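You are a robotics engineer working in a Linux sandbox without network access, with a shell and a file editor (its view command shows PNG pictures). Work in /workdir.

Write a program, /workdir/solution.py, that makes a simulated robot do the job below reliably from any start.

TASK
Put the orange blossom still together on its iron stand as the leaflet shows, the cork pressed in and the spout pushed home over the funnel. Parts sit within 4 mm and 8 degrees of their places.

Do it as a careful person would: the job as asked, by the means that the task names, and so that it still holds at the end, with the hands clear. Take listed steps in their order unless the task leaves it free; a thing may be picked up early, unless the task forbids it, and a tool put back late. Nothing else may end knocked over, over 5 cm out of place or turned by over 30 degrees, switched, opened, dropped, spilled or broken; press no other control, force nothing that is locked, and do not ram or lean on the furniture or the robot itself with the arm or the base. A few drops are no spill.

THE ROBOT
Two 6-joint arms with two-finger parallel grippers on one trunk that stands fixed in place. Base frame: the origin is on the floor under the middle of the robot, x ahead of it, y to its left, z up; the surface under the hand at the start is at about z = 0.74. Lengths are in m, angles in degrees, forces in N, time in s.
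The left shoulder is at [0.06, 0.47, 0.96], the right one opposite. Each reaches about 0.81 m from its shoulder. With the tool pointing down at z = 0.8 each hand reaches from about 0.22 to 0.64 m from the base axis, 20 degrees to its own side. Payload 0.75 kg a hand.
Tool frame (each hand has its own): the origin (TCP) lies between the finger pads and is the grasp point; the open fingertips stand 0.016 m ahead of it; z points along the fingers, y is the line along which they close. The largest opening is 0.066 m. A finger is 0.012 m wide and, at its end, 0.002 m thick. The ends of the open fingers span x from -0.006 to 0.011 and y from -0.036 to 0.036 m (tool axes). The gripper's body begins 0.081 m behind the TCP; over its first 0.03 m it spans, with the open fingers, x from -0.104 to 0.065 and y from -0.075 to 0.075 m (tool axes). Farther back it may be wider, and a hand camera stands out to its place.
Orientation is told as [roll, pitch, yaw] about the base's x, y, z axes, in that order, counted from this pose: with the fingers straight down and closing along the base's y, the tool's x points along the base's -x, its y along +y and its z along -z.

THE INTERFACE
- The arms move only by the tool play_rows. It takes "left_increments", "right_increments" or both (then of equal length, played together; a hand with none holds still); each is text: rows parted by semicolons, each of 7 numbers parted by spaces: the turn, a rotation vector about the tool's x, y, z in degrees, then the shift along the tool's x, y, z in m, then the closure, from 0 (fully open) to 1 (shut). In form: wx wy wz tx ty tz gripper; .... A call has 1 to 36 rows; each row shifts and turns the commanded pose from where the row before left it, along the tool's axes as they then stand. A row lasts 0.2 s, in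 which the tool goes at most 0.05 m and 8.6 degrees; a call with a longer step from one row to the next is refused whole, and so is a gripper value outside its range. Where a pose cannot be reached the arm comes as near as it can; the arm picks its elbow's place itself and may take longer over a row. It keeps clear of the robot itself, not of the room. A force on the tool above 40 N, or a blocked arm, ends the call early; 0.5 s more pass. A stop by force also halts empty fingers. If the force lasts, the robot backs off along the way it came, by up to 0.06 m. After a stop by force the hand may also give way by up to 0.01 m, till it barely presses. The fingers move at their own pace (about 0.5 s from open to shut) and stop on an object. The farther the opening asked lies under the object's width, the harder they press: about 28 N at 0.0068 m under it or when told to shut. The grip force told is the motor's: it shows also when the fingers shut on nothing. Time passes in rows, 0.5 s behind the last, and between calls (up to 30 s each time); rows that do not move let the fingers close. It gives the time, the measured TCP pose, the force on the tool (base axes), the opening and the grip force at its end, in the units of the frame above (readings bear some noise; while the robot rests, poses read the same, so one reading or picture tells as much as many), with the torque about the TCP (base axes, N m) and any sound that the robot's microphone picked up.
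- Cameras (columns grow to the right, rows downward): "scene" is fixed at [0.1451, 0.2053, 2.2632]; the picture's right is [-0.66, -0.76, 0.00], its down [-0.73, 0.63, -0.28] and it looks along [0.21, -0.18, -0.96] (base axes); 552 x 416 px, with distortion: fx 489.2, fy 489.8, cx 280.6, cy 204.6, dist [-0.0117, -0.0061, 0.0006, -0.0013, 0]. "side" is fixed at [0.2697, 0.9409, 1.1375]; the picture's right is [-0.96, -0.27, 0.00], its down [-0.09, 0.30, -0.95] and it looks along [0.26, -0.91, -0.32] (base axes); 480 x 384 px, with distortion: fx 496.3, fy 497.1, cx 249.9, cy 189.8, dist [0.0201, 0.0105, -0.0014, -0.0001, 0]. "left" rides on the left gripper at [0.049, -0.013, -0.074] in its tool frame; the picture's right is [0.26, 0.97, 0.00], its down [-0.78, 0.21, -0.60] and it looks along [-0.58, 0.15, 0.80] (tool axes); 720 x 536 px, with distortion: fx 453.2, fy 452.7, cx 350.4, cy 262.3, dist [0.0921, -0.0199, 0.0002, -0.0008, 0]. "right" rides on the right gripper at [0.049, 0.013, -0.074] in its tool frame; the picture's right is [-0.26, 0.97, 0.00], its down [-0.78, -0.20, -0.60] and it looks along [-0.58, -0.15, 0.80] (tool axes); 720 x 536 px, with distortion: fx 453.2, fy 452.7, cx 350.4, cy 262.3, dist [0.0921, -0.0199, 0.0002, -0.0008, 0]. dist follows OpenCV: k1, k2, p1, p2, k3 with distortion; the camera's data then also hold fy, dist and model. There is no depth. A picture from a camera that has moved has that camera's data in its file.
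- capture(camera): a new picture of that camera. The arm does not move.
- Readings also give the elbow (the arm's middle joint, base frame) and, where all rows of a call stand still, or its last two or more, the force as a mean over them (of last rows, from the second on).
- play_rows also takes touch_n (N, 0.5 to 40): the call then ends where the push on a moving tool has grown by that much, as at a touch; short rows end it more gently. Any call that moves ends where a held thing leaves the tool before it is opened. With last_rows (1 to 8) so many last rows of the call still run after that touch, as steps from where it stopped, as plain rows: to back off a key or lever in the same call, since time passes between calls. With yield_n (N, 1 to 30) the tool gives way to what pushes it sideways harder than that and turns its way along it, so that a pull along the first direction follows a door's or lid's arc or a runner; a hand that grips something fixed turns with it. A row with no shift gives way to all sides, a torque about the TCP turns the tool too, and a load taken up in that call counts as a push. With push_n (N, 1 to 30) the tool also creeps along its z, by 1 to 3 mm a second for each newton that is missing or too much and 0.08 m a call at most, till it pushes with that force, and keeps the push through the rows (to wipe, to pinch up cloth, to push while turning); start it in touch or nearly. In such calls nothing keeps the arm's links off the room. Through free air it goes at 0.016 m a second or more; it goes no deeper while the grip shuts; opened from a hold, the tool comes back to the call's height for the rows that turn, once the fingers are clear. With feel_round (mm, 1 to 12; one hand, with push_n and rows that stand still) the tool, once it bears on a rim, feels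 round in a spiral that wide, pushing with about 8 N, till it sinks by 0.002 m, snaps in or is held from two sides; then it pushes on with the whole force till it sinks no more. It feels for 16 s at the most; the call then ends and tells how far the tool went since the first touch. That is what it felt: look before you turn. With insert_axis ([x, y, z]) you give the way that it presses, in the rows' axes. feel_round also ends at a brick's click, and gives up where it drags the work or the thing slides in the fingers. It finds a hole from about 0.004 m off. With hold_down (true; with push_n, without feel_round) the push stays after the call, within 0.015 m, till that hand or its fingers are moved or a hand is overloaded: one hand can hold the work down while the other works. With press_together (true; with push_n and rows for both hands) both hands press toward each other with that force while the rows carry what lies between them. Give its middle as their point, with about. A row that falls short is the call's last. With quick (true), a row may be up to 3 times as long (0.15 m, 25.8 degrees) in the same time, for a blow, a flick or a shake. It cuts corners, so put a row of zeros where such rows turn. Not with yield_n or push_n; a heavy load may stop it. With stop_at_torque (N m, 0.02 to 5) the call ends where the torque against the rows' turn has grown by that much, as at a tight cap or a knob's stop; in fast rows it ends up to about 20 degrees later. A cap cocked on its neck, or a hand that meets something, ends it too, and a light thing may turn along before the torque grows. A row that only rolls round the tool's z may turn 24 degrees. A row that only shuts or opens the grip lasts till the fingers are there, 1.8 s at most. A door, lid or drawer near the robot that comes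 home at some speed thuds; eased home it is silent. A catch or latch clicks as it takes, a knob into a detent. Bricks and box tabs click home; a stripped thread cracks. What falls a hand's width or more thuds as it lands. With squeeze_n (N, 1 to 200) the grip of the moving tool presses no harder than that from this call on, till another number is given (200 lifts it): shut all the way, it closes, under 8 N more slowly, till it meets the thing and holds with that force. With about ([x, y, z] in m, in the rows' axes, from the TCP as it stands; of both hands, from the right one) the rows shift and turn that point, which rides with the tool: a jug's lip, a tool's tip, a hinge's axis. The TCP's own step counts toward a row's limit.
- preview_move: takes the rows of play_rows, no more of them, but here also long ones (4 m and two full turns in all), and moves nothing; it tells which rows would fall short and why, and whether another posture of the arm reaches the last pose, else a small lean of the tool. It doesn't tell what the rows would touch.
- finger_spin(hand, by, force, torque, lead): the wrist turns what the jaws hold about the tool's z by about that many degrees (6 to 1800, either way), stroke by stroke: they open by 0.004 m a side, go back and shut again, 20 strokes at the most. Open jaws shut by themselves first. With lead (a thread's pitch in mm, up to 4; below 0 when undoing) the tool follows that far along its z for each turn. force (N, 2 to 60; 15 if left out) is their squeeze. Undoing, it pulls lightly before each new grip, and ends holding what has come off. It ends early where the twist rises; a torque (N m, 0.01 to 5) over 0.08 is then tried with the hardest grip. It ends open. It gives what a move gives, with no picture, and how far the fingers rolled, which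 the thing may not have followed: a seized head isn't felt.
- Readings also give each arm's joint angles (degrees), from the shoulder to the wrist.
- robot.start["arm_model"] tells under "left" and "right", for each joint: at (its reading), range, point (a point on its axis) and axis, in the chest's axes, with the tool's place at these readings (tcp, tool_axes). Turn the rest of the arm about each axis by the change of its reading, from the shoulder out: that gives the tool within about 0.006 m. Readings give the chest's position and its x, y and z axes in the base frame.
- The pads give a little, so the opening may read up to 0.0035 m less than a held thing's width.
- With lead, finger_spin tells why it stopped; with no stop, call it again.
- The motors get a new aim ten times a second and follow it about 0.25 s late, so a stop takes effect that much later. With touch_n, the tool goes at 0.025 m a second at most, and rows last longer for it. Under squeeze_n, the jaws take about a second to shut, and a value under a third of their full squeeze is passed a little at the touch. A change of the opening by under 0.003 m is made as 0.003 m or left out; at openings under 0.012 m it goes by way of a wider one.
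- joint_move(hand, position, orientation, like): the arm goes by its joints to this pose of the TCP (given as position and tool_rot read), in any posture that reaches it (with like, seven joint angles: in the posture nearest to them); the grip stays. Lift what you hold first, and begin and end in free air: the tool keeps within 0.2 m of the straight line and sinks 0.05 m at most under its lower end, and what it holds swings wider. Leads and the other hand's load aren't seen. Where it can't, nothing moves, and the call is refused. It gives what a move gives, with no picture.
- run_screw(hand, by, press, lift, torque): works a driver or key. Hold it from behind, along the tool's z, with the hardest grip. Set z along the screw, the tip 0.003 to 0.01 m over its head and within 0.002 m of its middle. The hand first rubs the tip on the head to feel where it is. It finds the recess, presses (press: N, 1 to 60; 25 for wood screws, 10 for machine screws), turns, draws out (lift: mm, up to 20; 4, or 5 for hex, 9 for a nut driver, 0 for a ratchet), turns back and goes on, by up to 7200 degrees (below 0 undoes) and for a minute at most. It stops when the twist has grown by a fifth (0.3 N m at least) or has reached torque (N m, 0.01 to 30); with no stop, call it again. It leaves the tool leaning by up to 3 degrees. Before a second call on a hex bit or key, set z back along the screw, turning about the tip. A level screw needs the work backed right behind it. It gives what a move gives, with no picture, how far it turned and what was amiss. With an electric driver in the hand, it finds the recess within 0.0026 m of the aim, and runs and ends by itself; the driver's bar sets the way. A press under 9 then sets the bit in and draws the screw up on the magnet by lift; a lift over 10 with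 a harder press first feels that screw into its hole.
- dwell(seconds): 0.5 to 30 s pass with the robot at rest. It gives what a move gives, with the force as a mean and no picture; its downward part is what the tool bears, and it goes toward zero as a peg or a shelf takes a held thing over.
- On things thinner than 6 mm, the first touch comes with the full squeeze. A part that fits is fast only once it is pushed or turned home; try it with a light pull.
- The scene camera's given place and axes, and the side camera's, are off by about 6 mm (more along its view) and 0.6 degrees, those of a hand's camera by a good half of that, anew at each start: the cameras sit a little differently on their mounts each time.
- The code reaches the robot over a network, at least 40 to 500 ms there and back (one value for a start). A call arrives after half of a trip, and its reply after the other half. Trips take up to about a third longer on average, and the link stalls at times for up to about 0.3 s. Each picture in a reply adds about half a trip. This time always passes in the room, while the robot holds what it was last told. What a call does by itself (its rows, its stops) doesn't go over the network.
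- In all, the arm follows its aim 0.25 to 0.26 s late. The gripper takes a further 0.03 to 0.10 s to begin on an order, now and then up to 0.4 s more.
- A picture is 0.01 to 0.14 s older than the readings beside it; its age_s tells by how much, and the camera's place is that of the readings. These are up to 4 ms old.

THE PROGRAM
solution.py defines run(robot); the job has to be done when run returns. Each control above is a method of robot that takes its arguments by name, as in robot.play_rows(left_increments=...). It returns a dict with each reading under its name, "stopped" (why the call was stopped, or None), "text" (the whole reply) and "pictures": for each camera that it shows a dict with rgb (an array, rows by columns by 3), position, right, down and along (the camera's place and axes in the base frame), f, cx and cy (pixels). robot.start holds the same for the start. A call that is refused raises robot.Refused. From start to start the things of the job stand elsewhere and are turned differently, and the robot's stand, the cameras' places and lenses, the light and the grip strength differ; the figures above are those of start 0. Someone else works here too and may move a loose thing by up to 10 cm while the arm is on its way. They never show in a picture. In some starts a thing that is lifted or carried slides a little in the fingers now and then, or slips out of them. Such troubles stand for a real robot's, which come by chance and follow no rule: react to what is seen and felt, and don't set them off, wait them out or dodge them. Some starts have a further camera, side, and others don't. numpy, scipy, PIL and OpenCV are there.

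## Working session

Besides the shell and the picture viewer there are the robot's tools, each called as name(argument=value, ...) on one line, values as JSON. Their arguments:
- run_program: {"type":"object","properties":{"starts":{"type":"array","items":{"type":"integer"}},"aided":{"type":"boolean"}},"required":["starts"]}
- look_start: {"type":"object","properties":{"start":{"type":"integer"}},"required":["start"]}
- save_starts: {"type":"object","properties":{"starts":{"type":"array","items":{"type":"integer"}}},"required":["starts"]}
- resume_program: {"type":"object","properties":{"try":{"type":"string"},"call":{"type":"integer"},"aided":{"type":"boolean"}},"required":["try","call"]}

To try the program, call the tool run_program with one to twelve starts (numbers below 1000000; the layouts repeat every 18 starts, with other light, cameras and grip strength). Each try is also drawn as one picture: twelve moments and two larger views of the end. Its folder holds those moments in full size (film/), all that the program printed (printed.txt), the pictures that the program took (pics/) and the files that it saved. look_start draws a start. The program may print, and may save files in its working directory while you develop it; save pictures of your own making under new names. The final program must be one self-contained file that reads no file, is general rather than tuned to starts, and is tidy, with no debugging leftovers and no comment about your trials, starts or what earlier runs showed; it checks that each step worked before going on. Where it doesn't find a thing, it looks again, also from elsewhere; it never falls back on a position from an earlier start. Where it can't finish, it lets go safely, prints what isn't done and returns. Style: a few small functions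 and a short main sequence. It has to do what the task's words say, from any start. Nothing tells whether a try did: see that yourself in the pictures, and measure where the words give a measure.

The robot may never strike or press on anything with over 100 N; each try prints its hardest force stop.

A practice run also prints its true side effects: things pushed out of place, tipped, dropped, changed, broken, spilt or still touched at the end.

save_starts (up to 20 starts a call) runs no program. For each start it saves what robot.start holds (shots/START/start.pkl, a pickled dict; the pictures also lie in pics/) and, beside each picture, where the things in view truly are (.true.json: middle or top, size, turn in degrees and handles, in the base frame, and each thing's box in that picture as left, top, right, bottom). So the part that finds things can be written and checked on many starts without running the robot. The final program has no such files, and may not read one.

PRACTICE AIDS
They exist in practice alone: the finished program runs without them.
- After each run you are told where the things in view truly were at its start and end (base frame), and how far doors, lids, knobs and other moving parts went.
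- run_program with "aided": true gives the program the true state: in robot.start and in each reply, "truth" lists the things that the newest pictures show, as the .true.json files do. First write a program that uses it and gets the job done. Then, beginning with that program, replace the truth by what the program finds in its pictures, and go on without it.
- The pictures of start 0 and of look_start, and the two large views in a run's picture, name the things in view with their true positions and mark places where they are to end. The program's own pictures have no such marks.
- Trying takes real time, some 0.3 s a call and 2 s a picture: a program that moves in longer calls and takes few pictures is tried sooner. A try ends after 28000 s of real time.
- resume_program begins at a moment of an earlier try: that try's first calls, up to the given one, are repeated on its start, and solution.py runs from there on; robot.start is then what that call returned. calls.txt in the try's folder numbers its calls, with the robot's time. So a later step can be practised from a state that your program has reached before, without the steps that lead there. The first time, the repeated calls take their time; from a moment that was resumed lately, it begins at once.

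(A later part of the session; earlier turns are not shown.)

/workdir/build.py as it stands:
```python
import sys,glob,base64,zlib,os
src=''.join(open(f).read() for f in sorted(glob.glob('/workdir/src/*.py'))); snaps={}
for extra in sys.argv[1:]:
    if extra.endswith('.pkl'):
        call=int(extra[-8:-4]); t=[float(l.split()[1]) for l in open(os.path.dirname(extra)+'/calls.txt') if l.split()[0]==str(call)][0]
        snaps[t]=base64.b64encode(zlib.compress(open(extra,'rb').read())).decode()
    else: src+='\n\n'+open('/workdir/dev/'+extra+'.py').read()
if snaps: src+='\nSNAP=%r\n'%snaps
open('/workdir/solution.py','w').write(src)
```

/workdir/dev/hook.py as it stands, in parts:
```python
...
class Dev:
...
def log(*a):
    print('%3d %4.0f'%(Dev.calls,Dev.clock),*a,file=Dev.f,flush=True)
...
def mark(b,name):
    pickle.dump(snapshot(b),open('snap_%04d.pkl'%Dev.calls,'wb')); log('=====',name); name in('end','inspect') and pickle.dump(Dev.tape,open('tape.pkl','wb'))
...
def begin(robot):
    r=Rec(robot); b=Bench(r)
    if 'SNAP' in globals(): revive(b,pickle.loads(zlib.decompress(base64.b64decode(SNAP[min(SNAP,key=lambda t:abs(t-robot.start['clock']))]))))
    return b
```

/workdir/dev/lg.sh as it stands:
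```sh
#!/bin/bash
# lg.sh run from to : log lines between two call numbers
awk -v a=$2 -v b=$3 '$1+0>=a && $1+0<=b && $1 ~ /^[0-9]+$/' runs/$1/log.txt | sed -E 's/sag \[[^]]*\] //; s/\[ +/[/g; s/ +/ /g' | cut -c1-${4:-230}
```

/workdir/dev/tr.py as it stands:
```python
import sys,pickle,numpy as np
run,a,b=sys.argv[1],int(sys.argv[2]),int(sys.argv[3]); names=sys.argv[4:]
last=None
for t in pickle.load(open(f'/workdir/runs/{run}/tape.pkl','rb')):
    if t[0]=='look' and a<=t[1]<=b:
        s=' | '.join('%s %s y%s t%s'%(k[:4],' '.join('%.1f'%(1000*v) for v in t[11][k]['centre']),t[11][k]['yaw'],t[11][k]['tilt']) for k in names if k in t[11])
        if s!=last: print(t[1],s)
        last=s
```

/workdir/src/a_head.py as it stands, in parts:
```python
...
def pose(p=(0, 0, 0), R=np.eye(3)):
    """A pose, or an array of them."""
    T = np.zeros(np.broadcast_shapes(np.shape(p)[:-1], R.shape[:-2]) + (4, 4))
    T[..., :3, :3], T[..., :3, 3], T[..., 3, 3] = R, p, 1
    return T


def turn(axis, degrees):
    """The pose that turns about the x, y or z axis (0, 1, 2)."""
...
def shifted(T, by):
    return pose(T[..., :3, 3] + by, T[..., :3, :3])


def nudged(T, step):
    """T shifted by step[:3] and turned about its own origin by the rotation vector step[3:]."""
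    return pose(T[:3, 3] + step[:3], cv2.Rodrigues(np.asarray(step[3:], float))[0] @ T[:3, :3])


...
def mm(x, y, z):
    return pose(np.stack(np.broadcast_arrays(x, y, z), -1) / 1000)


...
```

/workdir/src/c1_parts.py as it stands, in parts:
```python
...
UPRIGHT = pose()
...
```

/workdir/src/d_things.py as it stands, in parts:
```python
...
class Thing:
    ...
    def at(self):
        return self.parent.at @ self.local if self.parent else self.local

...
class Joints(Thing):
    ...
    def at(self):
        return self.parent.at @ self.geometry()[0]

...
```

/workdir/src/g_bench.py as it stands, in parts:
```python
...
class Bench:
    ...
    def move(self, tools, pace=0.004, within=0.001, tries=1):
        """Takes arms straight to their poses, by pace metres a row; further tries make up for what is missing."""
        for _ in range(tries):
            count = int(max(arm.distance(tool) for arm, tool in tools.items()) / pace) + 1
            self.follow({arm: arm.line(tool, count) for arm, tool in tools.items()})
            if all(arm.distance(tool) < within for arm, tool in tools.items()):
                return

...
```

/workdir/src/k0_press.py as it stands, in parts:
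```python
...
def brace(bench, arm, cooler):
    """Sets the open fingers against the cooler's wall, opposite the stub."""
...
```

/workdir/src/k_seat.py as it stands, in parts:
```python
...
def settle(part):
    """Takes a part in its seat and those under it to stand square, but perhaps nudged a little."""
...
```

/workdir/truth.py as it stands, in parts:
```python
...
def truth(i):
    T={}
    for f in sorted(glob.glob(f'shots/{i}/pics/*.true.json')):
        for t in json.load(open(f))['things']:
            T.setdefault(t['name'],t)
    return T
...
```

View /workdir/v/m.png

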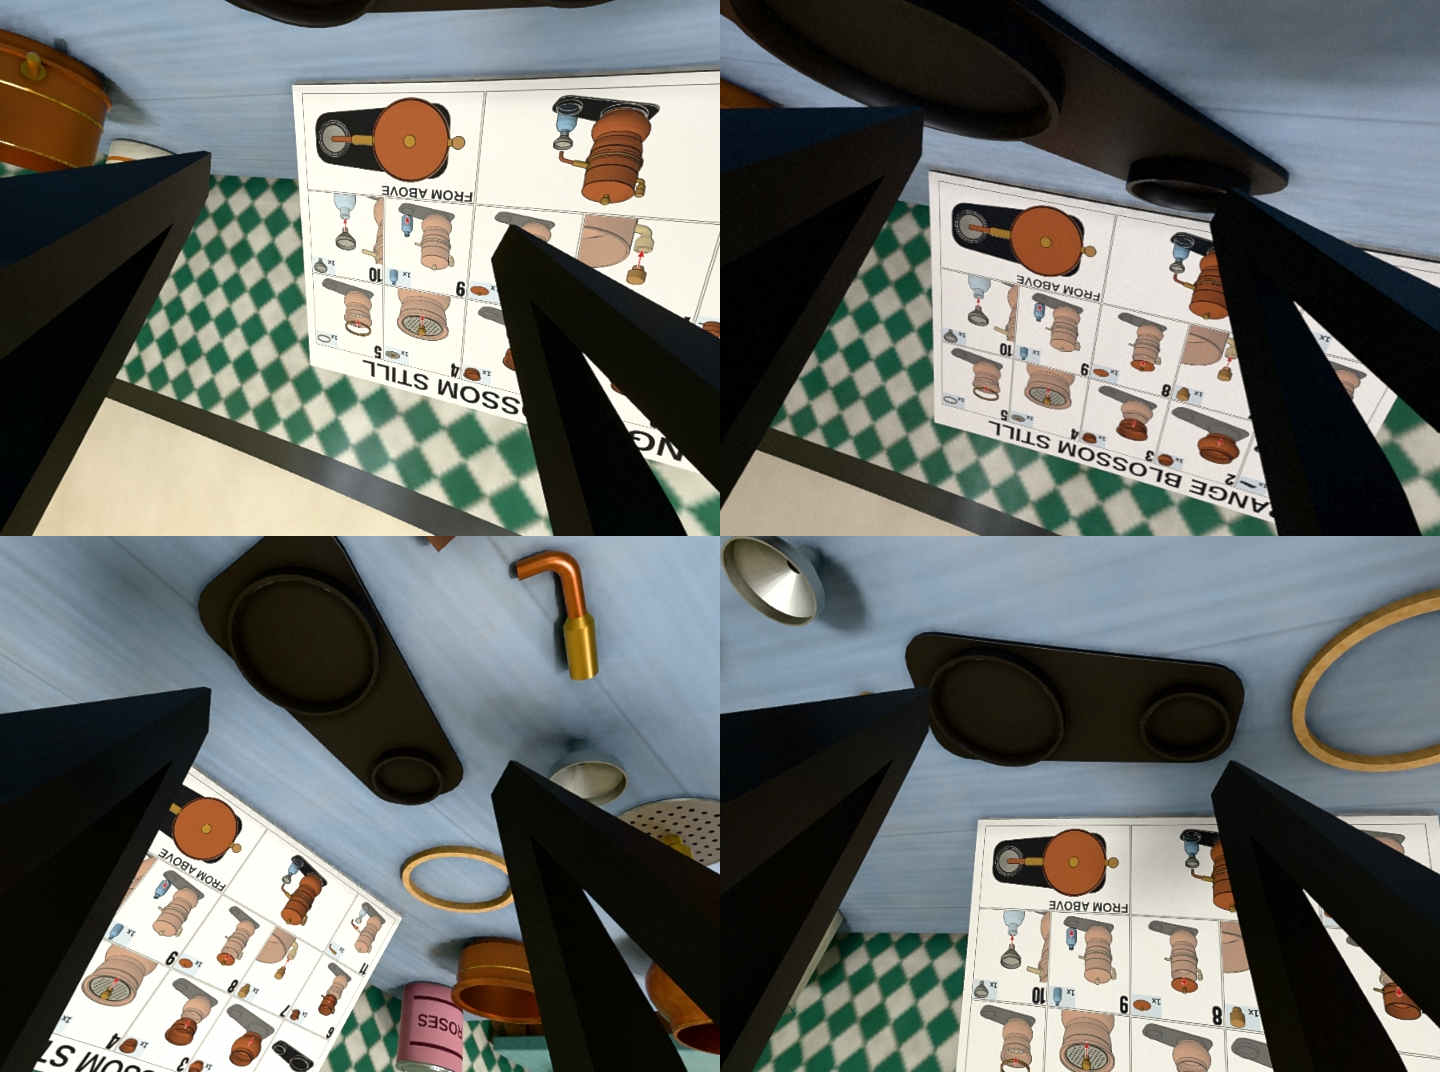

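```bash
cd /workdir; grep -n SOUND runs/01[5-9]*/log.txt; n=$(grep SOUND runs/018_start13/log.txt | head -1 | awk '{print $1}'); bash dev/lg.sh 018_start13 $((n-22)) $((n+12)) 200 | cut -c1-200; python3 dev/tr.py 018_start13 $((n-25)) $((n+20)) cork cooler
```

```text
runs/015_start17/log.txt:475:446  742 SOUND heard thud
runs/018_start13/log.txt:596:476  943 SOUND heard snap
runs/018_start13/log.txt:971:759 1517 SOUND heard thud
454 914 look l coole 0.81 f 0.63 cork 0.87 f 0.81 | err [3.1 3. -0. ] tilt 4.4/2.0 rel [1.3 -1.9 -1.5] off [2.1 -1.4 38. ] pad [1.3 -0.4 -3. 0.9 2.5 -0.5]
455 914 look r coole 0.72 cork 0.56 pan 0.63 spout 0.88 f 0.30 | err [2.3 3.7 1.2] tilt 3.9/2.0 rel [-0.5 -0.6 -0.3] off [0.2 -0.2 37.9] pad [0.9 0.1 -2.8 0.3 1.9 -0.2]
455 914 offset 38.0 1.3 turned 3.6
456 917 go r 2 at [474 -84 1018] miss [0.4 -0.2 1.9] 0.4d F [8.4 5.5 2.6] gap 20.2
457 924 go l 25 at [473 21 1064] miss [2.5 0.6 0.4] 0.4d F [1.6 -0.1 2.1] gap 66.0
458 924 look l coole 0.87 f 0.62 f 0.71 cork 0.86 | err [2.3 2.5 0.5] tilt 0.5/2.0 rel [-0.3 -1.9 -0.9] off [0.5 -1.5 27.2] pad [1.4 0. -2.8 0.1 1.9 -0. ]
459 924 look r coole 0.72 cork 0.61 f 0.79 pan 0.76 spout 0.86 | err [2.1 3.6 0.8] tilt 0.8/2.0 rel [-0.8 -0.4 -0.8] off [-0.2 -0.1 27.4] pad [0.9 0.1 -2.5 0.6 0.8 -0.2]
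459 924 offset 27.4 0.1 turned 1.0
460 926 go r 2 at [473 -84 1006] miss [-0.8 -0.2 -2.1] 0.5d F [3.2 1.8 2.1] gap 20.2
461 926 look l coole 0.87 f 0.61 f 0.69 cork 0.85 | err [2.7 3.2 0.3] tilt 0.1/2.0 rel [-0.1 -1.1 -1.1] off [-0.4 -0.7 16. ] pad [1.4 -0. -2.3 0.6 1.1 -0.1]
462 926 look r coole 0.70 cork 0.47 pan 0.71 f 0.85 spout 0.86 | err [2.4 3.5 0.5] tilt 0.4/2.0 rel [-0.7 -0.2 -1.2] off [-1. 0.1 15.9] pad [1. -0.1 -2.5 0.3 0.8 0.1]
462 926 offset 15.9 1.1 turned 0.5
462 926 ===== seat.lower
463 929 go r 3 at [474 -84 1000] miss [0.2 0.5 0.7] 0.3d F [2.4 2.4 2.6] gap 20.2
464 930 go r 3 at [473 -84 993] miss [-0.4 0.5 -0.8] 0.4d F [7.6 5.1 1.5] gap 20.2
465 932 go r 2 at [473 -84 990] miss [-0.7 0.5 2.2] 0.4d F [9.7 5.3 4.2] gap 20.2
466 932 go r 1 at [473 -84 990] miss [-0.6 0.6 2.3] 0.4d F [0. 0.7 5.3] gap 20.2
467 933 go r 1 at [474 -84 990] miss [0.2 0.5 2.6] 0.3d F [-10. -4.8 0.6] gap 20.5
468 933 look l coole 0.85 f 0.57 f 0.70 cork 0.82 | err [2.9 3.2 -0. ] tilt 1.3/1.0 rel [-0. -0.7 -1.5] off [0.6 -0.3 0.6] pad [1.5 -0.2 -2. 0.5 2. 0. ]
469 933 look r coole 0.69 pan 0.70 cork 0.52 spout 0.79 f 0.84 ring 0.76 | err [2.7 3.7 0.2] tilt 1.4/1.0 rel [-0.5 0.1 -1.4] off [0.1 0.5 0.6] pad [1. -0.1 -2.4 1.4 0.7 -0.5]
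469 933 offset 0.6 0.8 turned 1.5
469 933 ===== seat.press
470 936 go r 3 at [474 -84 990] miss [0.3 0.5 3. ] 0.6d F [-10.5 -6.7 1.9] gap 20.5
470 936 press [0.6 0.7] 1.8692859675701683 2.6941883231484463 None
471 937 go r 2 at [474 -85 990] miss [0.2 0. 2.7] 0.5d F [3.7 1.5 10.3] gap 20.5
471 937 press [0.3 0.3] 10.307052049889478 1.3952766467158753 None
472 938 go r 2 at [474 -85 989] miss [0.3 -0.2 2.4] 0.6d F [0. -0.7 12.9] gap 20.2
472 938 press [-0.3 0.1] 12.896897711191857 1.0018991636193684 None
473 939 go r 2 at [474 -85 989] miss [0.1 -0.2 2.6] 0.5d F [7.3 2.4 19.2] gap 20.5
473 939 press [-0.4 0.2] 19.211538224976856 -0.8901840308596363 None
474 940 go r 2 at [474 -84 990] miss [0. 0.9 3. ] 0.8d F [-3.8 -3.5 11.9] gap 20.5
474 940 press [-0. 0.9] 11.884197542419672 0.60547755788425 None
475 942 go r 2 at [474 -84 989] miss [-0. 0.5 2.6] 0.5d F [-6.4 -5. 13.9] gap 20.5
475 942 press [-0.4 0.5] 13.877256395656516 -0.49104046215979796 None
476 943 SOUND heard snap
476 943 go r 2 at [474 -85 988] miss [0.2 -0.1 1.6] 0.2d F [2.8 1. 17.9] gap 20.5
476 943 press [-1.4 0.2] 17.904668406330863 -0.4914465854368544 snap
478 944 look l coole 0.83 f 0.57 f 0.70 cork 0.82 | err [2.9 3.2 0.8] tilt 0.9/0.0 rel [0.1 -1.5 0.2] off [0.8 -0.1 -0.7] pad [1.3 -0.2 -2.4 1.5 1.7 -0.5]
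479 944 look r coole 0.69 pan 0.70 cork 0.50 spout 0.79 f 0.81 ring 0.78 | err [2.6 3.6 1.1] tilt 1.6/0.0 rel [-0.3 -0.9 0.3] off [0.3 0.4 -0.5] pad [0.6 0. -2.8 2.2 2.2 -1.1]
479 944 offset -0.5 0.7 turned 1.5
479 944 ===== let_go
481 949 grip r gap 33.2 force 0.1
482 952 go r 13 at [485 -107 1039] miss [0.6 0.9 -0.6] 0.5d F [-10.1 -6. -4.3] gap 33.2
483 952 look l coole 0.85 f 0.65 f 0.81 cork 0.89 | err [2.8 3.6 0. ] tilt 1.6/0.0 rel [0.1 -0.4 -1.6] off [0.7 -0.1 -0.5]
484 952 look r coole 0.66 f 0.60 pan 0.78 cork 0.82 f 0.82 spout 0.89 | err [2.6 3.7 0. ] tilt 2.5/0.0 rel [-0.2 -0.2 -1.6] off [0.5 0.1 -0.7]
484 952 SITS cork True 0.5 0.0 0.0
484 952 ===== inspect
486 963 go l 23 at [314 469 1101] miss [-5.8 -0.6 1.8] 1.3d F [4. 0. 1.8] gap 66.0
487 967 go r 13 at [471 -451 927] miss [-2. 1.6 0.8] 0.5d F [7.9 0.9 -0.1] gap 66.0
488 967 look r bottl 0.79 cork 0.87 spout 0.77 funne 0.88 +lid | err [3.9 2. 0.1] tilt 0.1/0.0
488 967 LEG lid right ease 1.00 to cooler tilt 40 az 92 -> tilt 40 az 79
488 967 ===== take
451 cork 469.0 -85.0 1010.0 y19.0 t1 | cool 488.0 2.0 947.0 y79.0 t0
454 cork 471.0 -87.0 1016.0 y69.0 t2 | cool 488.0 2.0 947.0 y79.0 t0
455 cork 471.0 -87.0 1015.0 y69.0 t2 | cool 488.0 2.0 947.0 y79.0 t0
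458 cork 471.0 -87.0 1005.0 y69.0 t2 | cool 488.0 2.0 947.0 y79.0 t0
461 cork 470.0 -87.0 994.0 y69.0 t2 | cool 488.0 2.0 947.0 y79.0 t0
468 cork 471.0 -87.0 979.0 y69.0 t1 | cool 488.0 2.0 947.0 y79.0 t0
478 cork 471.0 -87.0 977.0 y69.0 t0 | cool 488.0 1.0 948.0 y79.0 t0
483 cork 471.0 -87.0 978.0 y70.0 t0 | cool 488.0 2.0 947.0 y79.0 t0
```

```bash
cd /workdir; cat > dev/x8.py <<'E'
def tell(b,arm):
    b.robot.capture(camera=arm.name)
    log('TRUE',' | '.join('%s %s y%s t%s'%(k[:4],np.array(Dev.truth[k]['centre'])*1000,Dev.truth[k]['yaw'],Dev.truth[k]['tilt']) for k in (Dev.part.name,'cooler') if k in Dev.truth))
def run(robot):
    b=begin(robot); L,R=b.arms; c=b.parts['cooler']
    try:
        Dev.part=L.held; settle(c); brace(b,R,c); way=-c.at[:3,0]
        st={a:a.tool.at for a in (L,R)}; mid=c.at[:3,3].copy()
        def step(T,bias,wig=np.zeros(6)):
            w=T[:3,:3]@way; s={a:T@st[a] for a in st}
            gone={a:(a.tool.at-s[a])[:3,3]@w for a in s}; dr=np.mean(list(gone.values()))
            b.move({a:nudged(shifted(s[a],w*(gone[a]-dr+(bias if a is L else -bias))),wig*(a is L)) for a in s},0.005)
            return min(abs(a.force@w) for a in s),max(abs(a.force@w) for a in s)
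        for i in range(14):
            if step(UPRIGHT,0.004)[0]>16: break
        for i in range(10):
            ph=i*2.4; step(UPRIGHT,0.0005,np.r_[0.0025*np.cos(ph),0,0.0025*np.sin(ph),0.03*np.sin(2*ph),0,0.03*np.cos(2*ph)])
        log('wiggled',b.snapped); tell(b,L)
        for z in(8,16,24,30): step(mm(0,0,z),0.001)
        tell(b,L)
        for k in range(1,9): T=pose(mid)@mm(-20*k,0,30)@turn(2,1.4*k)@pose(-mid); step(T,0.001)
        tell(b,L)
        for i in range(16):
            if step(T,0.004)[1]>34 or b.snapped: break
        tell(b,L)
        for i in range(10):
            ph=i*2.4; step(T,0.0007,np.r_[0.0025*np.cos(ph),0,0.0025*np.sin(ph),0.03*np.sin(2*ph),0,0.03*np.cos(2*ph)])
        log('wiggled',b.snapped); tell(b,L)
        print(b.snapped)
    except Exception: log(traceback.format_exc()[-300:]); print(traceback.format_exc()[-200:]); tell(b,L)
    mark(b,'end')
E
python3 build.py draw hook x8 runs/018_start13/snap_0666.pkl
```

```text
(no output)
```

resume_program(try="018_start13", call=666, aided=true)

```text
start 13: the program ran to its end; ended at 1386 s after 42 calls; force stops 1, the hardest at 40 N; side effects: still cooler is still touched; still spout is still touched; still cooler does not stay where it was left; still lid does not stay where it was left; still cork does not stay where it was left; picture: runs/021_start13/film.png
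truly, at the start (base frame, m): iron stand middle [0.563, 0.093, 0.748], turned 76.0 degrees; copper boiler middle [0.434, 0.581, 0.79], turned -154.0 degrees; blossom pan middle [0.664, 0.519, 0.776], turned -138.0 degrees; sieve disc middle [0.382, 0.354, 0.755], turned -55.0 degrees; cork ring middle [0.591, 0.322, 0.745], turned -1.0 degrees; copper cooler middle [0.629, -0.338, 0.792], turned 118.0 degrees; copper lid middle [0.382, -0.372, 0.765], turned -135.0 degrees; blossom water bottle middle [0.397, -0.18, 0.792], turned -127.0 degrees; tin funnel middle [0.412, -0.043, 0.763], turned 87.0 degrees; spout pipe middle [0.344, 0.095, 0.748], turned -112.0 degrees; cork stopper middle [0.525, -0.081, 0.753], turned 137.0 degrees; stopper block middle [0.335, -0.1, 0.749], turned -90.0 degrees; funnel block middle [0.345, -0.015, 0.751], turned -90.0 degrees
truly, at the end (base frame, m): iron stand middle [0.498, 0.057, 0.748], turned 79.0 degrees; copper boiler middle [0.486, -0.003, 0.795], turned 92.0 degrees; blossom pan middle [0.486, -0.004, 0.869], turned 9.0 degrees; sieve disc middle [0.486, -0.004, 0.864], turned -171.0 degrees; cork ring middle [0.485, -0.004, 0.907], turned 3.0 degrees; copper cooler middle [0.329, 0.007, 0.967], turned 90.0 degrees; copper lid middle [0.331, -0.004, 1.037], turned -147.0 degrees; blossom water bottle middle [0.515, 0.145, 0.797], turned -126.0 degrees; tin funnel middle [0.515, 0.146, 0.854], turned 99.0 degrees; spout pipe middle [0.328, 0.118, 0.945], turned 90.0 degrees; cork stopper middle [0.33, -0.086, 0.989], turned 80.0 degrees; stopper block middle [0.335, -0.1, 0.749], turned -90.0 degrees; funnel block middle [0.345, -0.015, 0.751], turned -90.0 degrees
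)
<run_path>.Trouble: the arm stopped (stopped in row 1 (left hand): the force on the tool passed its limit at 40 N (the readings are from after the stop); the commanded pose is now the measured one)
```

```bash
cd /workdir; awk '$1>=675' runs/021_start13/log.txt | cut -c1-170 | sed -E 's/\[ +/[/g; s/ +/ /g; s/ gap.*//' | grep -E "go l|TRUE|wigg|SOUND|STOP"
```

```text
677 1349 go l 1 at [498 96 927] miss [2.6 5.2 -0. ] 1.0d sag [1.1 -0.4 0.4 -0.9 -0.6 -0.1] F [-2.1 11.7 6.5]
678 1350 go l 2 at [500 96 927] miss [4.2 5.4 -0.1] 0.9d sag [1.7 -0.4 0.4 -1.2 -0.6 -0.1] F [-2.6 14.5 5.5]
679 1352 go l 2 at [499 95 927] miss [4.1 4.7 -0.2] 0.7d sag [2.3 -0.4 0.4 -1.4 -0.6 -0.1] F [1. 14.5 6.1]
680 1352 go l 2 at [500 95 927] miss [4.6 6. -0.3] 0.7d sag [3. -0.3 0.2 -1.4 -0.6 -0.2] F [-0.4 19.8 6.9]
681 1354 go l 1 at [498 93 928] miss [-0.1 -0.2 0.5] 0.3d sag [3. -0.3 0.2 -1.2 -0.7 0. ] F [1.3 17.7 7.2]
682 1355 go l 2 at [493 93 927] miss [-0.7 0.8 -1.8] 0.8d sag [3. -0.4 0.2 -1.8 -0.7 0.8] F [10. 7. -0.9]
683 1356 go l 2 at [494 93 927] miss [-1.5 0.6 2.1] 0.9d sag [2.7 -0.3 0. -2.4 -1.1 0.3] F [3. 12.4 1.5]
684 1357 go l 2 at [497 92 928] miss [0.2 -0.5 -1.5] 0.6d sag [2.8 -0.4 -0.1 -1.7 -0.8 -0.5] F [0. 17.8 -0.5]
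685 1358 go l 2 at [496 93 927] miss [3.1 0.2 0.8] 0.4d sag [3.2 -0.4 0.2 -1.3 -0.3 -0.1] F [3.9 15.3 4. ]
686 1359 go l 2 at [497 92 927] miss [-0.9 -0.1 1. ] 0.5d sag [2.9 -0.4 0.2 -1.9 -0.5 0.5] F [1.6 15.9 4.7]
687 1360 go l 2 at [495 94 927] miss [0.3 1.3 -2.6] 0.2d sag [3.1 -0.6 -0. -1.6 -0.5 0.2] F [8.7 8.4 -2.1]
688 1361 go l 2 at [496 93 927] miss [1.6 0.9 2.1] 1.1d sag [3.3 -0.4 0. -1.5 -0.5 -0.7] F [-1.2 21.1 4.8]
689 1362 go l 2 at [497 92 927] miss [-0.8 -0.2 -0.5] 0.1d sag [3.2 -0.4 0. -1.7 -0.6 -0.6] F [-0.6 20.2 4.9]
690 1363 go l 2 at [495 93 927] miss [1.8 1. -1.1] 0.8d sag [3.5 -0.5 0.1 -1.5 -0.7 -0.1] F [10.2 9.2 2.6]
690 1363 wiggled False
691 1363 TRUE spou [507. 107. 917.] y79.0 t1 | cool [486. 0. 948.] y79.0 t0
692 1365 go l 2 at [494 93 927] miss [-1.7 1.7 -7.9] 1.0d sag [3.2 -1.1 -0. -2.5 -0.9 -0.1] F [7.9 10.3 -3.5]
693 1366 go l 4 at [494 92 935] miss [-1.4 0.8 -7.6] 1.3d sag [3.2 -1.4 -0.2 -2.5 -0.4 0.1] F [5.2 12.1 -6.8]
694 1368 go l 4 at [496 91 952] miss [0.6 0.2 1. ] 0.4d sag [3.2 -1.2 -0.3 -2.2 -0.2 0.3] F [2.5 17.1 -7.3]
695 1369 go l 2 at [497 92 958] miss [1.5 1. 0.9] 0.4d sag [3.4 -1.3 -0.3 -1.9 -0.4 0.1] F [4.8 16.4 -5.6]
696 1369 TRUE spou [508. 106. 948.] y79.0 t1 | cool [488. -1. 978.] y79.0 t0
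697 1371 go l 5 at [474 92 957] miss [1.2 1.1 0.2] 0.3d sag [3.6 -1.3 -0.2 -2. -0.4 0. ] F [6.9 12.5 -5. ]
698 1373 go l 5 at [450 94 958] miss [-0.4 2.3 1.1] 0.3d sag [3.6 -1.1 -0.7 -1.9 -0.8 -0.1] F [6.6 13. -5.7]
699 1374 go l 5 at [429 92 957] miss [-0. -0. 0.2] 0.1d sag [3.6 -1. -0.6 -2. -0.8 -0.2] F [6.9 14.1 -5. ]
700 1376 go l 5 at [406 92 958] miss [-0.4 1.1 0.6] 0.3d sag [3.6 -0.8 -0.8 -2.3 -0.6 0.1] F [5.5 15.6 -6.1]
701 1378 go l 5 at [382 91 959] miss [-1.5 -0.5 2.1] 0.5d sag [3.3 -0.8 -0.6 -2.6 -1.1 0.3] F [4.5 17.7 -4.6]
702 1380 go l 5 at [360 89 957] miss [-2. -1.1 0. ] 0.4d sag [3. -0.8 -0.7 -2.5 -1.1 0. ] F [3.7 16.6 -4. ]
703 1381 go l 5 at [339 87 959] miss [-0.9 -0.9 1.8] 0.2d sag [2.9 -0.8 -0.7 -2.5 -1.2 0.1] F [1.9 26. -1. ]
704 1383 go l 5 at [316 84 956] miss [-1.2 -1.7 -0.9] 0.4d sag [2.7 -0.9 -0.6 -2.3 -1.1 -0.2] F [0.5 26.7 0.1]
705 1383 TRUE spou [324. 114. 946.] y90.0 t3 | cool [325. 5. 976.] y90.0 t0
706 1384 go l 2 at [317 86 957] miss [-0.3 4.4 -0.2] 0.8d sag [2.7 -0.8 -1. -2.7 -1.6 -0.5] F [-0.4 33.8 1.1]
707 1386 STOP stopped in row 1 (left hand): the force on the tool passed its limit at 40 N (the readings are from after the stop); the commanded pose is now the measured 
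708 1386 TRUE spou [328. 118. 945.] y90.0 t6 | cool [329. 7. 967.] y90.0 t5
```

```bash
cd /workdir; python3 build.py draw hook x7 runs/018_start13/snap_0666.pkl runs/018_start13/snap_0415.pkl
```

```text
(no output)
```

resume_program(try="018_start13", call=415, aided=true)

```text
start 13: the program ran to its end; ended at 858 s after 22 calls; force stops 0; side effects: none; picture: runs/022_start13/film.png
truly, at the start (base frame, m): iron stand middle [0.563, 0.093, 0.748], turned 76.0 degrees; copper boiler middle [0.434, 0.581, 0.79], turned -154.0 degrees; blossom pan middle [0.664, 0.519, 0.776], turned -138.0 degrees; sieve disc middle [0.382, 0.354, 0.755], turned -55.0 degrees; cork ring middle [0.591, 0.322, 0.745], turned -1.0 degrees; copper cooler middle [0.629, -0.338, 0.792], turned 118.0 degrees; copper lid middle [0.382, -0.372, 0.765], turned -135.0 degrees; blossom water bottle middle [0.397, -0.18, 0.792], turned -127.0 degrees; tin funnel middle [0.412, -0.043, 0.763], turned 87.0 degrees; spout pipe middle [0.344, 0.095, 0.748], turned -112.0 degrees; cork stopper middle [0.525, -0.081, 0.753], turned 137.0 degrees; stopper block middle [0.335, -0.1, 0.749], turned -90.0 degrees; funnel block middle [0.345, -0.015, 0.751], turned -90.0 degrees
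truly, at the end (base frame, m): iron stand middle [0.498, 0.057, 0.748], turned 79.0 degrees; copper boiler middle [0.486, -0.003, 0.795], turned 92.0 degrees; blossom pan middle [0.486, -0.002, 0.869], turned 9.0 degrees; sieve disc middle [0.486, -0.002, 0.864], turned -171.0 degrees; cork ring middle [0.487, -0.001, 0.907], turned 2.0 degrees; copper cooler middle [0.488, 0.003, 0.947], turned 78.0 degrees; copper lid middle [0.382, -0.372, 0.765], turned -135.0 degrees; blossom water bottle middle [0.397, -0.18, 0.792], turned -127.0 degrees; tin funnel middle [0.387, 0.205, 0.763], turned -92.0 degrees; spout pipe middle [0.344, 0.095, 0.748], turned -112.0 degrees; cork stopper middle [0.469, -0.085, 0.978], turned 22.0 degrees; stopper block middle [0.335, -0.1, 0.749], turned -90.0 degrees; funnel block middle [0.345, -0.015, 0.751], turned -90.0 degrees
True
```

```bash
cd /workdir; cut -c1-210 runs/022_start13/log.txt | sed -E 's/\[ +/[/g; s/ +/ /g'; python3 dev/tr.py 022_start13 0 999 cork cooler pan; ls runs/022_start13/o*; bash dev/lg.sh 018_start13 372 416 150 | grep -v look | tail -32
```

```text
415 0 ===== press_cork
415 0 SITS cork True 2.6 0.0 0.0
416 823 go l 27 at [317 470 1105] miss [-3.3 -0.7 5.3] 1.7d sag [1. 0.5 -0.4 -1.1 0.1 1.1] F [4. -0.3 1.9] gap 66.0
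418 836 go r 37 at [475 -87 1043] miss [1.3 -3.7 -3.1] 0.7d sag [0.4 -0.1 -0.3 -0. 0. 0.3] F [-5.6 -3.9 -1.9] gap 29.7
419 836 look r coole 0.72 pan 0.80 cork 0.77 spout 0.90 funne 0.61 | err [2.5 3.7 -2.3] tilt 0.1/0.0 rel [-0.1 -0.5 -2.1] off [0. 0.9 -0.7]
420 839 go r 3 at [471 -83 1020] miss [-0.7 0.8 -0.6] 0.4d sag [0.3 -0.5 0.3 -0.1 -0.6 0.2] F [8.2 7.7 3.2] gap 29.7
421 839 look r coole 0.70 pan 0.71 cork 0.78 spout 0.90 ring 0.28 funne 0.65 | err [3. 3.9 -2.7] tilt 0.1/0.0 rel [0.1 -0.3 -2.3] off [0.2 1.1 -1.1]
422 841 grip r gap 3.3 force 0.1
423 842 go r 3 at [472 -84 1009] miss [-0.6 -0.4 -2. ] 0.2d sag [0.3 -0.5 -0.5 -0.1 -0.1 0.2] F [4. 3.7 3.9] gap 3.3
424 843 go r 1 at [473 -83 1015] miss [-0.1 1. 3.6] 0.4d sag [0.2 -0.3 -0.1 0. -0.1 0.1] F [-6.4 -4.9 -3.1] gap 3.3
425 844 go r 1 at [471 -84 1011] miss [-1.5 -0.6 -0.7] 0.2d sag [0.1 -0.1 -0.6 0. -0.1 -0. ] F [0.1 0.1 2.2] gap 3.3
425 844 ===== press
426 846 go r 2 at [472 -84 1009] miss [0.8 0.2 1.7] 0.1d sag [0.1 -0.1 -0.1 0. -0.3 -0.1] F [-1.1 -0.7 3.2] gap 3.3
427 847 go r 2 at [472 -84 1009] miss [1.3 0.2 2.6] 0.7d sag [0.2 -0. -0.1 -0.1 -0.1 -0.2] F [5.2 3.3 8.5] gap 3.3
428 848 go r 2 at [472 -84 1009] miss [1.2 0. 2.7] 0.6d sag [0.3 0.2 0. -0.3 0.1 -0.1] F [6.3 2.7 13.4] gap 3.3
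429 849 go r 2 at [472 -85 1008] miss [0.8 -0.5 2.4] 0.3d sag [0.3 0.3 0.2 -0.2 0. -0.1] F [2.2 0.6 10.2] gap 3.3
430 850 go r 2 at [472 -85 1008] miss [0.4 -0.5 2.9] 0.3d sag [0.3 0.4 0.5 -0.1 -0.1 -0.1] F [1.2 -1.8 11.1] gap 3.3
431 851 go r 2 at [472 -85 1008] miss [0.6 -0.2 2.9] 0.3d sag [0.4 0.6 0.7 -0.1 -0.2 -0.1] F [5.3 1.3 19. ] gap 3.3
432 852 go r 2 at [472 -85 1008] miss [0.5 -0.5 2.8] 0.7d sag [0.5 1.2 0.2 -0.2 0.4 -0.1] F [2.2 -1.2 17.1] gap 3.3
433 853 go r 2 at [471 -84 1008] miss [0.3 -0.1 3.2] 0.2d sag [0.5 1.2 0.8 -0.1 -0.1 -0.1] F [-3.9 -7.6 10.5] gap 3.3
434 854 SOUND heard snap
434 854 go r 2 at [472 -84 1008] miss [0.5 0.1 2.7] 0.3d sag [0.5 1.3 1. -0.1 -0.2 -0.1] F [3. 0.1 19.3] gap 3.3
436 857 go r 6 at [472 -82 1050] miss [0.6 1.5 2.1] 0.3d sag [0.1 -0.5 0.5 -0.1 -0.6 0.1] F [-9.2 -7.9 -5.3] gap 3.3
436 857 snapped True
437 857 TRUE cork [469. -85. 978.] y22.0 t0 | cool [488. 3. 947.] y78.0 t0 | pan [486. -2. 869.] y9.0 t0 | boil [486. -3. 795.] y92.0 t0 | stan [498. 57. 748.] y79.0 t0
437 857 ===== end
419 cork 470.0 -86.0 979.0 y22.0 t0 | cool 488.0 2.0 947.0 y78.0 t0 | pan 486.0 -2.0 869.0 y9.0 t0
runs/022_start13/o0419.jpg
runs/022_start13/o0421.jpg
394 794 go r 3 at [471 -91 973] miss [0. -0.4 0.4] 0.4d F [-4.4 -1.2 3.3] gap 20.5
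395 795 go r 3 at [472 -91 973] miss [0.2 -0.5 5.3] 1.1d F [-5.1 -1.9 7.9] gap 20.5
396 796 go r 2 at [472 -91 971] miss [0.4 -0.6 4.5] 0.9d F [2.5 1.3 9.2] gap 20.7
398 796 offset 2.3 0.5 turned 1.4
398 796 ===== seat.press
399 798 go r 2 at [471 -91 969] miss [-0.6 0.2 1.4] 0.2d F [0.9 1.2 10.5] gap 20.7
399 798 press [0.8 0.7] 10.484192471102395 0.6925526791103658 None
400 800 go r 2 at [472 -90 968] miss [-0.3 0.7 2.3] 0.4d F [-4.2 -1.6 12.7] gap 20.5
400 800 press [0.1 0.7] 12.733474888167438 0.3860972587346157 None
401 801 go r 2 at [472 -91 968] miss [-0.3 0.2 2.7] 0.6d F [-1. 0.8 14.6] gap 20.5
401 801 press [-0.2 0.3] 14.596428568145804 0.08007895890062192 None
402 802 go r 2 at [472 -92 967] miss [-0.1 -0.9 2.2] 0.6d F [2.7 0.5 15.9] gap 20.7
402 802 press [-0.7 0.9] 15.882084617971385 1.3726266576128678 None
403 803 go r 2 at [472 -92 967] miss [0.1 -0.7 2.2] 0.3d F [-5.3 -3.4 17.5] gap 20.7
403 803 press [-0.8 0.7] 17.554936881507356 0.4722037721280958 None
404 804 go r 2 at [472 -91 968] miss [0.3 0. 2.7] 0.3d F [-6.4 -3.2 18.1] gap 20.7
404 804 press [-0.3 0.3] 18.158123651867715 0.06854214397431503 None
405 805 go r 2 at [472 -91 968] miss [0.4 0.1 2.7] 0.2d F [-6.7 -4. 20.6] gap 20.7
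405 805 press [-0.3 0.5] 20.666772343921725 0.9791262203919829 None
406 806 go r 2 at [472 -91 968] miss [0.5 0.1 2.6] 0.2d F [-1.9 -2.2 19.4] gap 20.7
406 806 press [-0.4 0.5] 19.428068663568123 1.0749534219467003 None
407 807 go r 2 at [472 -91 966] miss [0.2 -0.3 1.2] 0.5d F [2.6 -1.5 19.5] gap 20.7
407 807 press [-1.8 0.4] 19.50085267533935 -0.023144656680560205 None
410 808 offset 0.3 1.1 turned 1.4
410 808 ===== let_go
412 813 grip r gap 32.6 force 0.1
413 816 go r 7 at [472 -128 950] miss [0.7 0.4 4.5] 0.3d F [1.5 1.5 2.2] gap 32.6
415 816 SITS cork False 3.7 1.1 2.4
415 816 SITS cork False 3.7 1.1 2.4
415 816 LEG cork right ease 1.00 to cooler tilt 31 az 55 -> tilt 30 az 109
415 816 ===== take
416 826 go l 31 at [315 468 1105] miss [-4.5 -2.8 5. ] 1.8d F [3.2 -0.7 0.8] gap 66.0
```

```bash
cd /workdir; cat dev/t41.py; cat dev/pads.py; grep -h -B3 -A1 "out of reach" runs/018*/log.txt | cut -c1-220 | head -30
```

```text
import sys,pickle,glob,numpy as np
np.set_printoptions(precision=1,suppress=True,linewidth=200,sign=' ')
sys.path.insert(0,'dev'); from plot import *
def moment(q):
    s=np.radians(q[1]); f=np.radians(q[1]+q[2]); 
    e=0.3*np.sin(s)+0.06*np.cos(s); 
    h=np.cos(np.radians(q[4]))*np.sin(f)+np.sin(np.radians(q[4]))*np.cos(np.radians(q[3]))*np.cos(f)
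    w=e+0.3*np.sin(f)
    return 9.81*(0.8*(0.22*np.sin(s)+0.02*np.cos(s))+0.41*(e+0.11*np.sin(f))+0.29*(e+0.25*np.sin(f))+0.115*(w+0.047*h)+0.7*(w+0.11*h)), w+0.2*h
R=[]
for f in glob.glob('runs/01[5-8]_*/tape.pkl'):
    T=pickle.load(open(f,'rb')); last={}
    for t in T:
        if t[0]!='play': continue
        if t[2] in last:
            d=t[4]-last[t[2]]; m,r=moment(t[4])
            R.append((m,r,d[1],(t[3]-t[4])[1],t[6],t[2],f,t[1]))
        last[t[2]]=t[4]

ims=[]
for title,sel in (('rising: lag vs own moment (r cooler, b boiler, g pan, m lid)',lambda r:r[2]<-0.4 or r[3]<-3),('sinking',lambda r:r[2]>0.4)):
    S=[]
    for held,c in ((None,'s'),('cooler','r'),('boiler','b'),('pan','g'),('lid','m'),('bottle','c'),('sieve','y')):
        p=np.array([r[:4] for r in R if r[4]==held and sel(r)])
        if len(p): S.append((p[:,0],p[:,3],c,1 if held is None else 2))
    ims.append(panel(S,(1,11),(-7,3),title))
cv2.imwrite('v/m.png',np.hstack(ims))
import sys,re,glob
for f in sys.argv[1:]:
    print(f); cur=None
    def out():
        if cur and cur[1]: print('  ',cur[0].ljust(50),' first',cur[1][0],' last',cur[1][-1])
    for l in open(f+'/log.txt'):
        if ' LEG ' in l: out(); cur=[re.sub(r'\s+',' ',l[:9]+' '.join(l[13:].split()[:2])+' '+' '.join(re.findall(r'tilt (\d+)',l))),[]]
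        m=re.search(r'pad (\[.*\])',l)
        if m and cur: cur[1].append(re.sub(r'\s+',' ',m.group(1)).ljust(34))
        if 'Trying' in l and 'found' not in l: out(); cur=None; print('   ',l.strip()[:120])
    out()
398  886 look r stand 0.85 funne 0.87 spout 0.60 funne 0.74 cork  0.90 +cork | err [ 4.9 -5.5 -0.3] tilt 178.5/180.0
398  886 LEG cork right ease 0.55 to cooler tilt 52 az -28 -> tilt 128 az 62
398  886 ===== take
399  897 Trying again: the arm stopped (right hand out of reach, approached as far as the arm can).
399  897 ===== recover
--
741 1466 LEG spout left ease 1.00 to cooler tilt 72 az -61 -> tilt 69 az -65
741 1466 ===== take
742 1474   go r 26 at [ 317 -472 1105] miss [-2.6 -0.2  3.9] 2.1d sag [ 1.2  0.8 -0.3 -1.2  0.   0.8] F [ 4.   0.6  1.5] gap 66.0
744 1486 Trying again: the arm stopped (left hand out of reach, approached as far as the arm can).
744 1486 ===== recover
```

```bash
cd /workdir; for s in 3 7 8 11 13 15; do echo "== $s"; grep -E "LEG|Trying|STOP|Trouble|SITS.*True" runs/018_start$s/log.txt | cut -c1-130 | awk '!/SITS/ || !seen[$4]++' | head -42; done
```

```text
== 3
 21   65 LEG sieve left ease 1.00 to [ 536.   267.3] tilt 0 az 97 -> tilt 0 az 90
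 43  106 LEG spout left ease 0.95 to [ 338.8  122.5] tilt 26 az -97 -> tilt 30 az 60
 65  150 LEG pull right [605.  -83.2] 166 [495.2 -32.2] 138
 90  195 LEG pull left [500.8 -30.2] 142 [ 491.8   66.5] 89
 93  206 Trying again: the stand isn't where it was.
101  227 LEG pull left [459.3 -59.5] 141 [ 497.9   61.5] 88
127  270 LEG pull right [ 510.9   59.8] 94 [ 494.6   63.6] 86
154  317 LEG boiler left ease 0.95 to stand tilt 20 az -140 -> tilt 20 az -53
192  380 SITS boiler True 0.7 0.0 0.0
196  396 LEG pan left ease 1.00 to boiler tilt 20 az -107 -> tilt 20 az -132
213  425 Trying again: the pan doesn't show in the hand.
230  461 LEG pan left ease 1.00 to boiler tilt 20 az 99 -> tilt 20 az -113
250  497 Trying again: the pan doesn't show in the hand.
268  536 LEG pan left ease 1.00 to boiler tilt 20 az 93 -> tilt 19 az -122
286  565 Trying again: the pan doesn't show in the hand.
304  606 LEG pan left ease 1.00 to boiler tilt 20 az 90 -> tilt 19 az -112
322  634 Trying again: the pan doesn't show in the hand.
339  672 LEG pan left ease 1.00 to boiler tilt 20 az 88 -> tilt 19 az -132
367  721 Trying again: a pose is out of the left arm's reach.
    raise Trouble(f"a pose is out of the {self.name} arm's reach")
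<run_path>.Trouble: a pose is out of the left arm's reach
    raise Trouble(f"a pose is out of the {self.name} arm's reach")
<run_path>.Trouble: a pose is out of the left arm's reach
== 7
 47  138 LEG pull left [ 536.8   21.5] 53 [ 495.1   64.1] 84
 72  181 LEG boiler left ease 0.95 to stand tilt 20 az 39 -> tilt 20 az -60
107  241 SITS boiler True 1.3 0.0 0.0
110  255 LEG pan left ease 1.00 to boiler tilt 20 az -64 -> tilt 20 az -130
143  316 SITS pan True 2.2 -0.0 0.0
147  332 LEG sieve left ease 0.84 to pan tilt 25 az 87 -> tilt 25 az -31
194  406 SITS sieve True 1.3 0.0 0.0
197  420 LEG ring left ease 1.00 to pan tilt 20 az -30 -> tilt 20 az 30
229  479 SITS ring True 1.3 0.0 0.0
232  490 LEG cooler right ease 0.46 to [ 619. -318.] tilt 30 az -6 -> tilt 30 az -90
242  510 STOP stopped in row 4 (right hand): the arm was blocked; the commanded pose is now the measured one
242  510 Trying again: the arm stopped (stopped in row 4 (right hand): the arm was blocked; the commanded pose is now the measured
249  522 STOP stopped in row 3 (right hand): the arm was blocked; the commanded pose is now the measured one
    raise Trouble(f"the arm stopped ({cut_short})")
<run_path>.Trouble: the arm stopped (stopped in row 4 (right hand): the arm was blocked; the commanded pose is now the measured on
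    raise Trouble(f"the arm stopped ({cut_short})")
<run_path>.Trouble: the arm stopped (stopped in row 3 (right hand): the arm was blocked; the commanded pose is now the measured on
== 8
 20   57 LEG funnel left ease 1.00 to [ 488.2  309. ] tilt 29 az -61 -> tilt 30 az 90
 43  101 LEG spout left ease 1.00 to [ 402.9  124.8] tilt 3 az 129 -> tilt 0 az 30
 64  131 LEG pull right [623.4 -61.4] 100 [562.4 -22.5] 71
 88  168 LEG pull left [557.  -14.6] 78 [ 511.2   52.2] 97
120  224 LEG boiler left ease 0.92 to stand tilt 20 az -122 -> tilt 20 az -88
157  286 SITS boiler True 1.0 -0.0 0.0
160  298 LEG pan left ease 1.00 to boiler tilt 20 az -27 -> tilt 20 az -17
196  362 SITS pan True 3.4 0.0 0.0
199  374 LEG sieve left ease 0.51 to pan tilt 30 az 91 -> tilt 30 az -46
238  439 SITS sieve True 2.1 -0.0 0.0
241  452 LEG ring left ease 1.00 to pan tilt 30 az -9 -> tilt 30 az -77
275  515 SITS ring True 0.9 0.0 0.0
278  527 LEG cooler right ease 0.43 to pan tilt 40 az 49 -> tilt 40 az -27
288  544 STOP stopped in row 4 (right hand): the arm was blocked; the commanded pose is now the measured one
288  544 Trying again: the arm stopped (stopped in row 4 (right hand): the arm was blocked; the commanded pose is now the measured
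295  556 STOP stopped in row 3 (right hand): the arm was blocked; the commanded pose is now the measured one
    raise Trouble(f"the arm stopped ({cut_short})")
<run_path>.Trouble: the arm stopped (stopped in row 4 (right hand): the arm was blocked; the commanded pose is now the measured on
    raise Trouble(f"the arm stopped ({cut_short})")
<run_path>.Trouble: the arm stopped (stopped in row 3 (right hand): the arm was blocked; the commanded pose is now the measured on
== 11
 21   78 LEG spout left ease 0.83 to [ 311.    29.6] tilt 3 az 77 -> tilt 0 az -120
 41  122 LEG pull left [ 589.8   12.3] 122 [ 526.2   89.9] 113
 64  163 LEG pull left [ 533.1   90.9] 117 [ 493.4   72.1] 91
 89  214 LEG boiler left ease 0.95 to stand tilt 20 az 40 -> tilt 20 az -48
 99  232 Trying again: the fingers missed the boiler.
106  246 LEG boiler left ease 0.95 to stand tilt 20 az 39 -> tilt 20 az -48
113  260 Trying again: the fingers missed the boiler.
120  274 LEG boiler left ease 0.95 to stand tilt 20 az 39 -> tilt 20 az -48
128  289 Trying again: the fingers missed the boiler.
135  303 LEG boiler left ease 0.95 to stand tilt 20 az 37 -> tilt 20 az -48
142  316 Trying again: the fingers missed the boiler.
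149  331 LEG boiler left ease 0.95 to stand tilt 20 az 28 -> tilt 20 az -48
195  417 SITS boiler True 1.2 0.0 0.0
199  435 LEG pan left ease 1.00 to boiler tilt 20 az -59 -> tilt 20 az -127
248  530 SITS pan True 3.0 0.0 0.0
251  546 LEG sieve left ease 1.00 to pan tilt 20 az 85 -> tilt 21 az -38
304  650 SITS sieve True 2.0 -0.0 0.0
308  668 LEG ring left ease 1.00 to pan tilt 20 az -110 -> tilt 20 az -97
346  735 SITS ring True 1.6 0.0 0.0
349  749 LEG cooler right ease 0.77 to pan tilt 30 az 60 -> tilt 30 az 81
383  819 SITS cooler True 0.7 -0.0 0.5
398  886 LEG cork right ease 0.55 to cooler tilt 52 az -28 -> tilt 128 az 62
399  897 Trying again: the arm stopped (right hand out of reach, approached as far as the arm can).
404  909 LEG cork right ease 0.54 to cooler tilt 51 az 89 -> tilt 128 az 62
462 1020 SITS cork True 0.4 -0.0 0.0
466 1043 LEG lid right ease 1.00 to cooler tilt 40 az 92 -> tilt 40 az 72
468 1050 Trying again: the lid isn't where it was.
475 1066 LEG lid right ease 1.00 to cooler tilt 40 az 90 -> tilt 40 az 72
477 1071 Trying again: the lid isn't where it was.
484 1090 LEG lid right ease 1.00 to cooler tilt 40 az 90 -> tilt 40 az 72
486 1097 Trying again: the lid isn't where it was.
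493 1115 LEG lid right ease 1.00 to cooler tilt 40 az 90 -> tilt 40 az 72
495 1122 Trying again: the lid isn't where it was.
502 1140 LEG lid right ease 1.00 to cooler tilt 40 az 90 -> tilt 40 az 72
504 1148 Trying again: the lid isn't where it was.
511 1166 LEG lid right ease 1.00 to cooler tilt 40 az 91 -> tilt 40 az 72
561 1264 SITS lid True 0.1 -0.0 0.0
564 1278 LEG bottle right ease 0.70 to [ 373.1    9.4] tilt 10 az 97 -> tilt 10 az -30
587 1347 LEG bottle left ease 1.00 to stand tilt 20 az 4 -> tilt 20 az -58
627 1442 SITS bottle True 0.9 0.0 0.0
631 1463 LEG funnel left ease 1.00 to bottle tilt 9 az -76 -> tilt 10 az -136
667 1539 SITS funnel True 2.8 0.0 0.0
== 13
 22   73 LEG funnel left ease 1.00 to [ 387.   208.4] tilt 29 az -92 -> tilt 30 az 90
 47  132 LEG cork right ease 1.00 to [ 522.  -181.6] tilt 31 az 68 -> tilt 30 az 100
 66  163 LEG pull left [ 565.4   97.3] 76 [ 501.2   64.1] 81
 93  211 LEG boiler left ease 0.95 to stand tilt 20 az 48 -> tilt 20 az -61
126  273 SITS boiler True 0.5 -0.0 0.0
130  290 LEG pan left ease 1.00 to boiler tilt 20 az 0 -> tilt 20 az -31
148  318 Trying again: the pan doesn't show in the hand.
165  354 LEG pan left ease 1.00 to boiler tilt 20 az -94 -> tilt 20 az 28
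184  389 Trying again: the pan doesn't show in the hand.
202  431 LEG pan left ease 1.00 to boiler tilt 20 az 96 -> tilt 20 az -111
242  501 SITS pan True 0.7 0.0 0.0
245  515 LEG sieve left ease 0.84 to pan tilt 25 az 93 -> tilt 25 az -31
290  589 SITS sieve True 0.6 0.0 0.0
293  602 LEG ring left ease 1.00 to pan tilt 20 az -128 -> tilt 20 az -121
326  652 SITS ring True 0.8 0.0 0.0
329  664 LEG cooler right ease 0.77 to pan tilt 30 az 108 -> tilt 30 az 69
365  724 SITS cooler True 2.4 0.0 0.1
368  738 LEG cork right ease 0.71 to cooler tilt 52 az 99 -> tilt 128 az 89
415  816 LEG cork right ease 1.00 to cooler tilt 31 az 55 -> tilt 30 az 109
419  842 Trying again: the cork isn't where it was.
422  847 LEG cork right ease 1.00 to cooler tilt 31 az 55 -> tilt 30 az 108
424  852 Trying again: the cork isn't where it was.
427  858 LEG cork right ease 1.00 to cooler tilt 31 az 55 -> tilt 30 az 108
429  862 Trying again: the cork isn't where it was.
432  867 LEG cork right ease 1.00 to cooler tilt 31 az 55 -> tilt 30 az 108
434  871 Trying again: the cork isn't where it was.
437  877 LEG cork right ease 1.00 to cooler tilt 31 az 55 -> tilt 30 az 108
439  881 Trying again: the cork isn't where it was.
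442  887 LEG cork right ease 1.00 to cooler tilt 31 az 55 -> tilt 30 az 108
484  952 SITS cork True 0.5 0.0 0.0
488  967 LEG lid right ease 1.00 to cooler tilt 40 az 92 -> tilt 40 az 79
493  979 Trying again: the lid isn't where it was.
500  996 LEG lid right ease 1.00 to cooler tilt 40 az 90 -> tilt 40 az 69
545 1059 SITS lid True 1.0 0.0 0.0
552 1079 LEG bottle left ease 0.64 to stand tilt 60 az -46 -> tilt 60 az -51
589 1164 SITS bottle True 0.7 0.0 0.0
592 1183 LEG funnel left ease 1.00 to bottle tilt 9 az 86 -> tilt 10 az -81
626 1242 SITS funnel True 0.8 0.0 0.0
629 1257 LEG spout left ease 1.00 to cooler tilt 3 az 81 -> tilt 90 az -11
741 1466 LEG spout left ease 1.00 to cooler tilt 72 az -61 -> tilt 69 az -65
744 1486 Trying again: the arm stopped (left hand out of reach, approached as far as the arm can).
747 1491 LEG spout left ease 1.00 to cooler tilt 72 az -61 -> tilt 69 az -65
== 15
 21   67 LEG ring left ease 1.00 to [ 553.7  516.1] tilt 20 az 0 -> tilt 20 az -60
 41   99 LEG pull right [569.3 -59.5] 93 [ 504.2   65.5] 89
 68  154 LEG boiler left ease 0.95 to stand tilt 20 az 44 -> tilt 20 az -58
 84  185 STOP stopped in row 7 (left hand): the held thing left the tool; the commanded pose is now the measured one
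 84  185 Trying again: the arm stopped (stopped in row 7 (left hand): the held thing left the tool; the commanded pose is now the 
275  663 Trying again: the boiler can't be found.
467 1142 Trying again: the boiler can't be found.
659 1629 Trying again: the boiler can't be found.
851 2112 Trying again: the boiler can't be found.
1043 2589 Trying again: the boiler can't be found.
1235 3061 Trying again: the boiler can't be found.
1427 3531 Trying again: the boiler can't be found.
1619 4006 Trying again: the boiler can't be found.
1811 4471 Trying again: the boiler can't be found.
    raise Trouble(f"the {part.name} could not be placed")
<run_path>.Trouble: the boiler could not be placed
```

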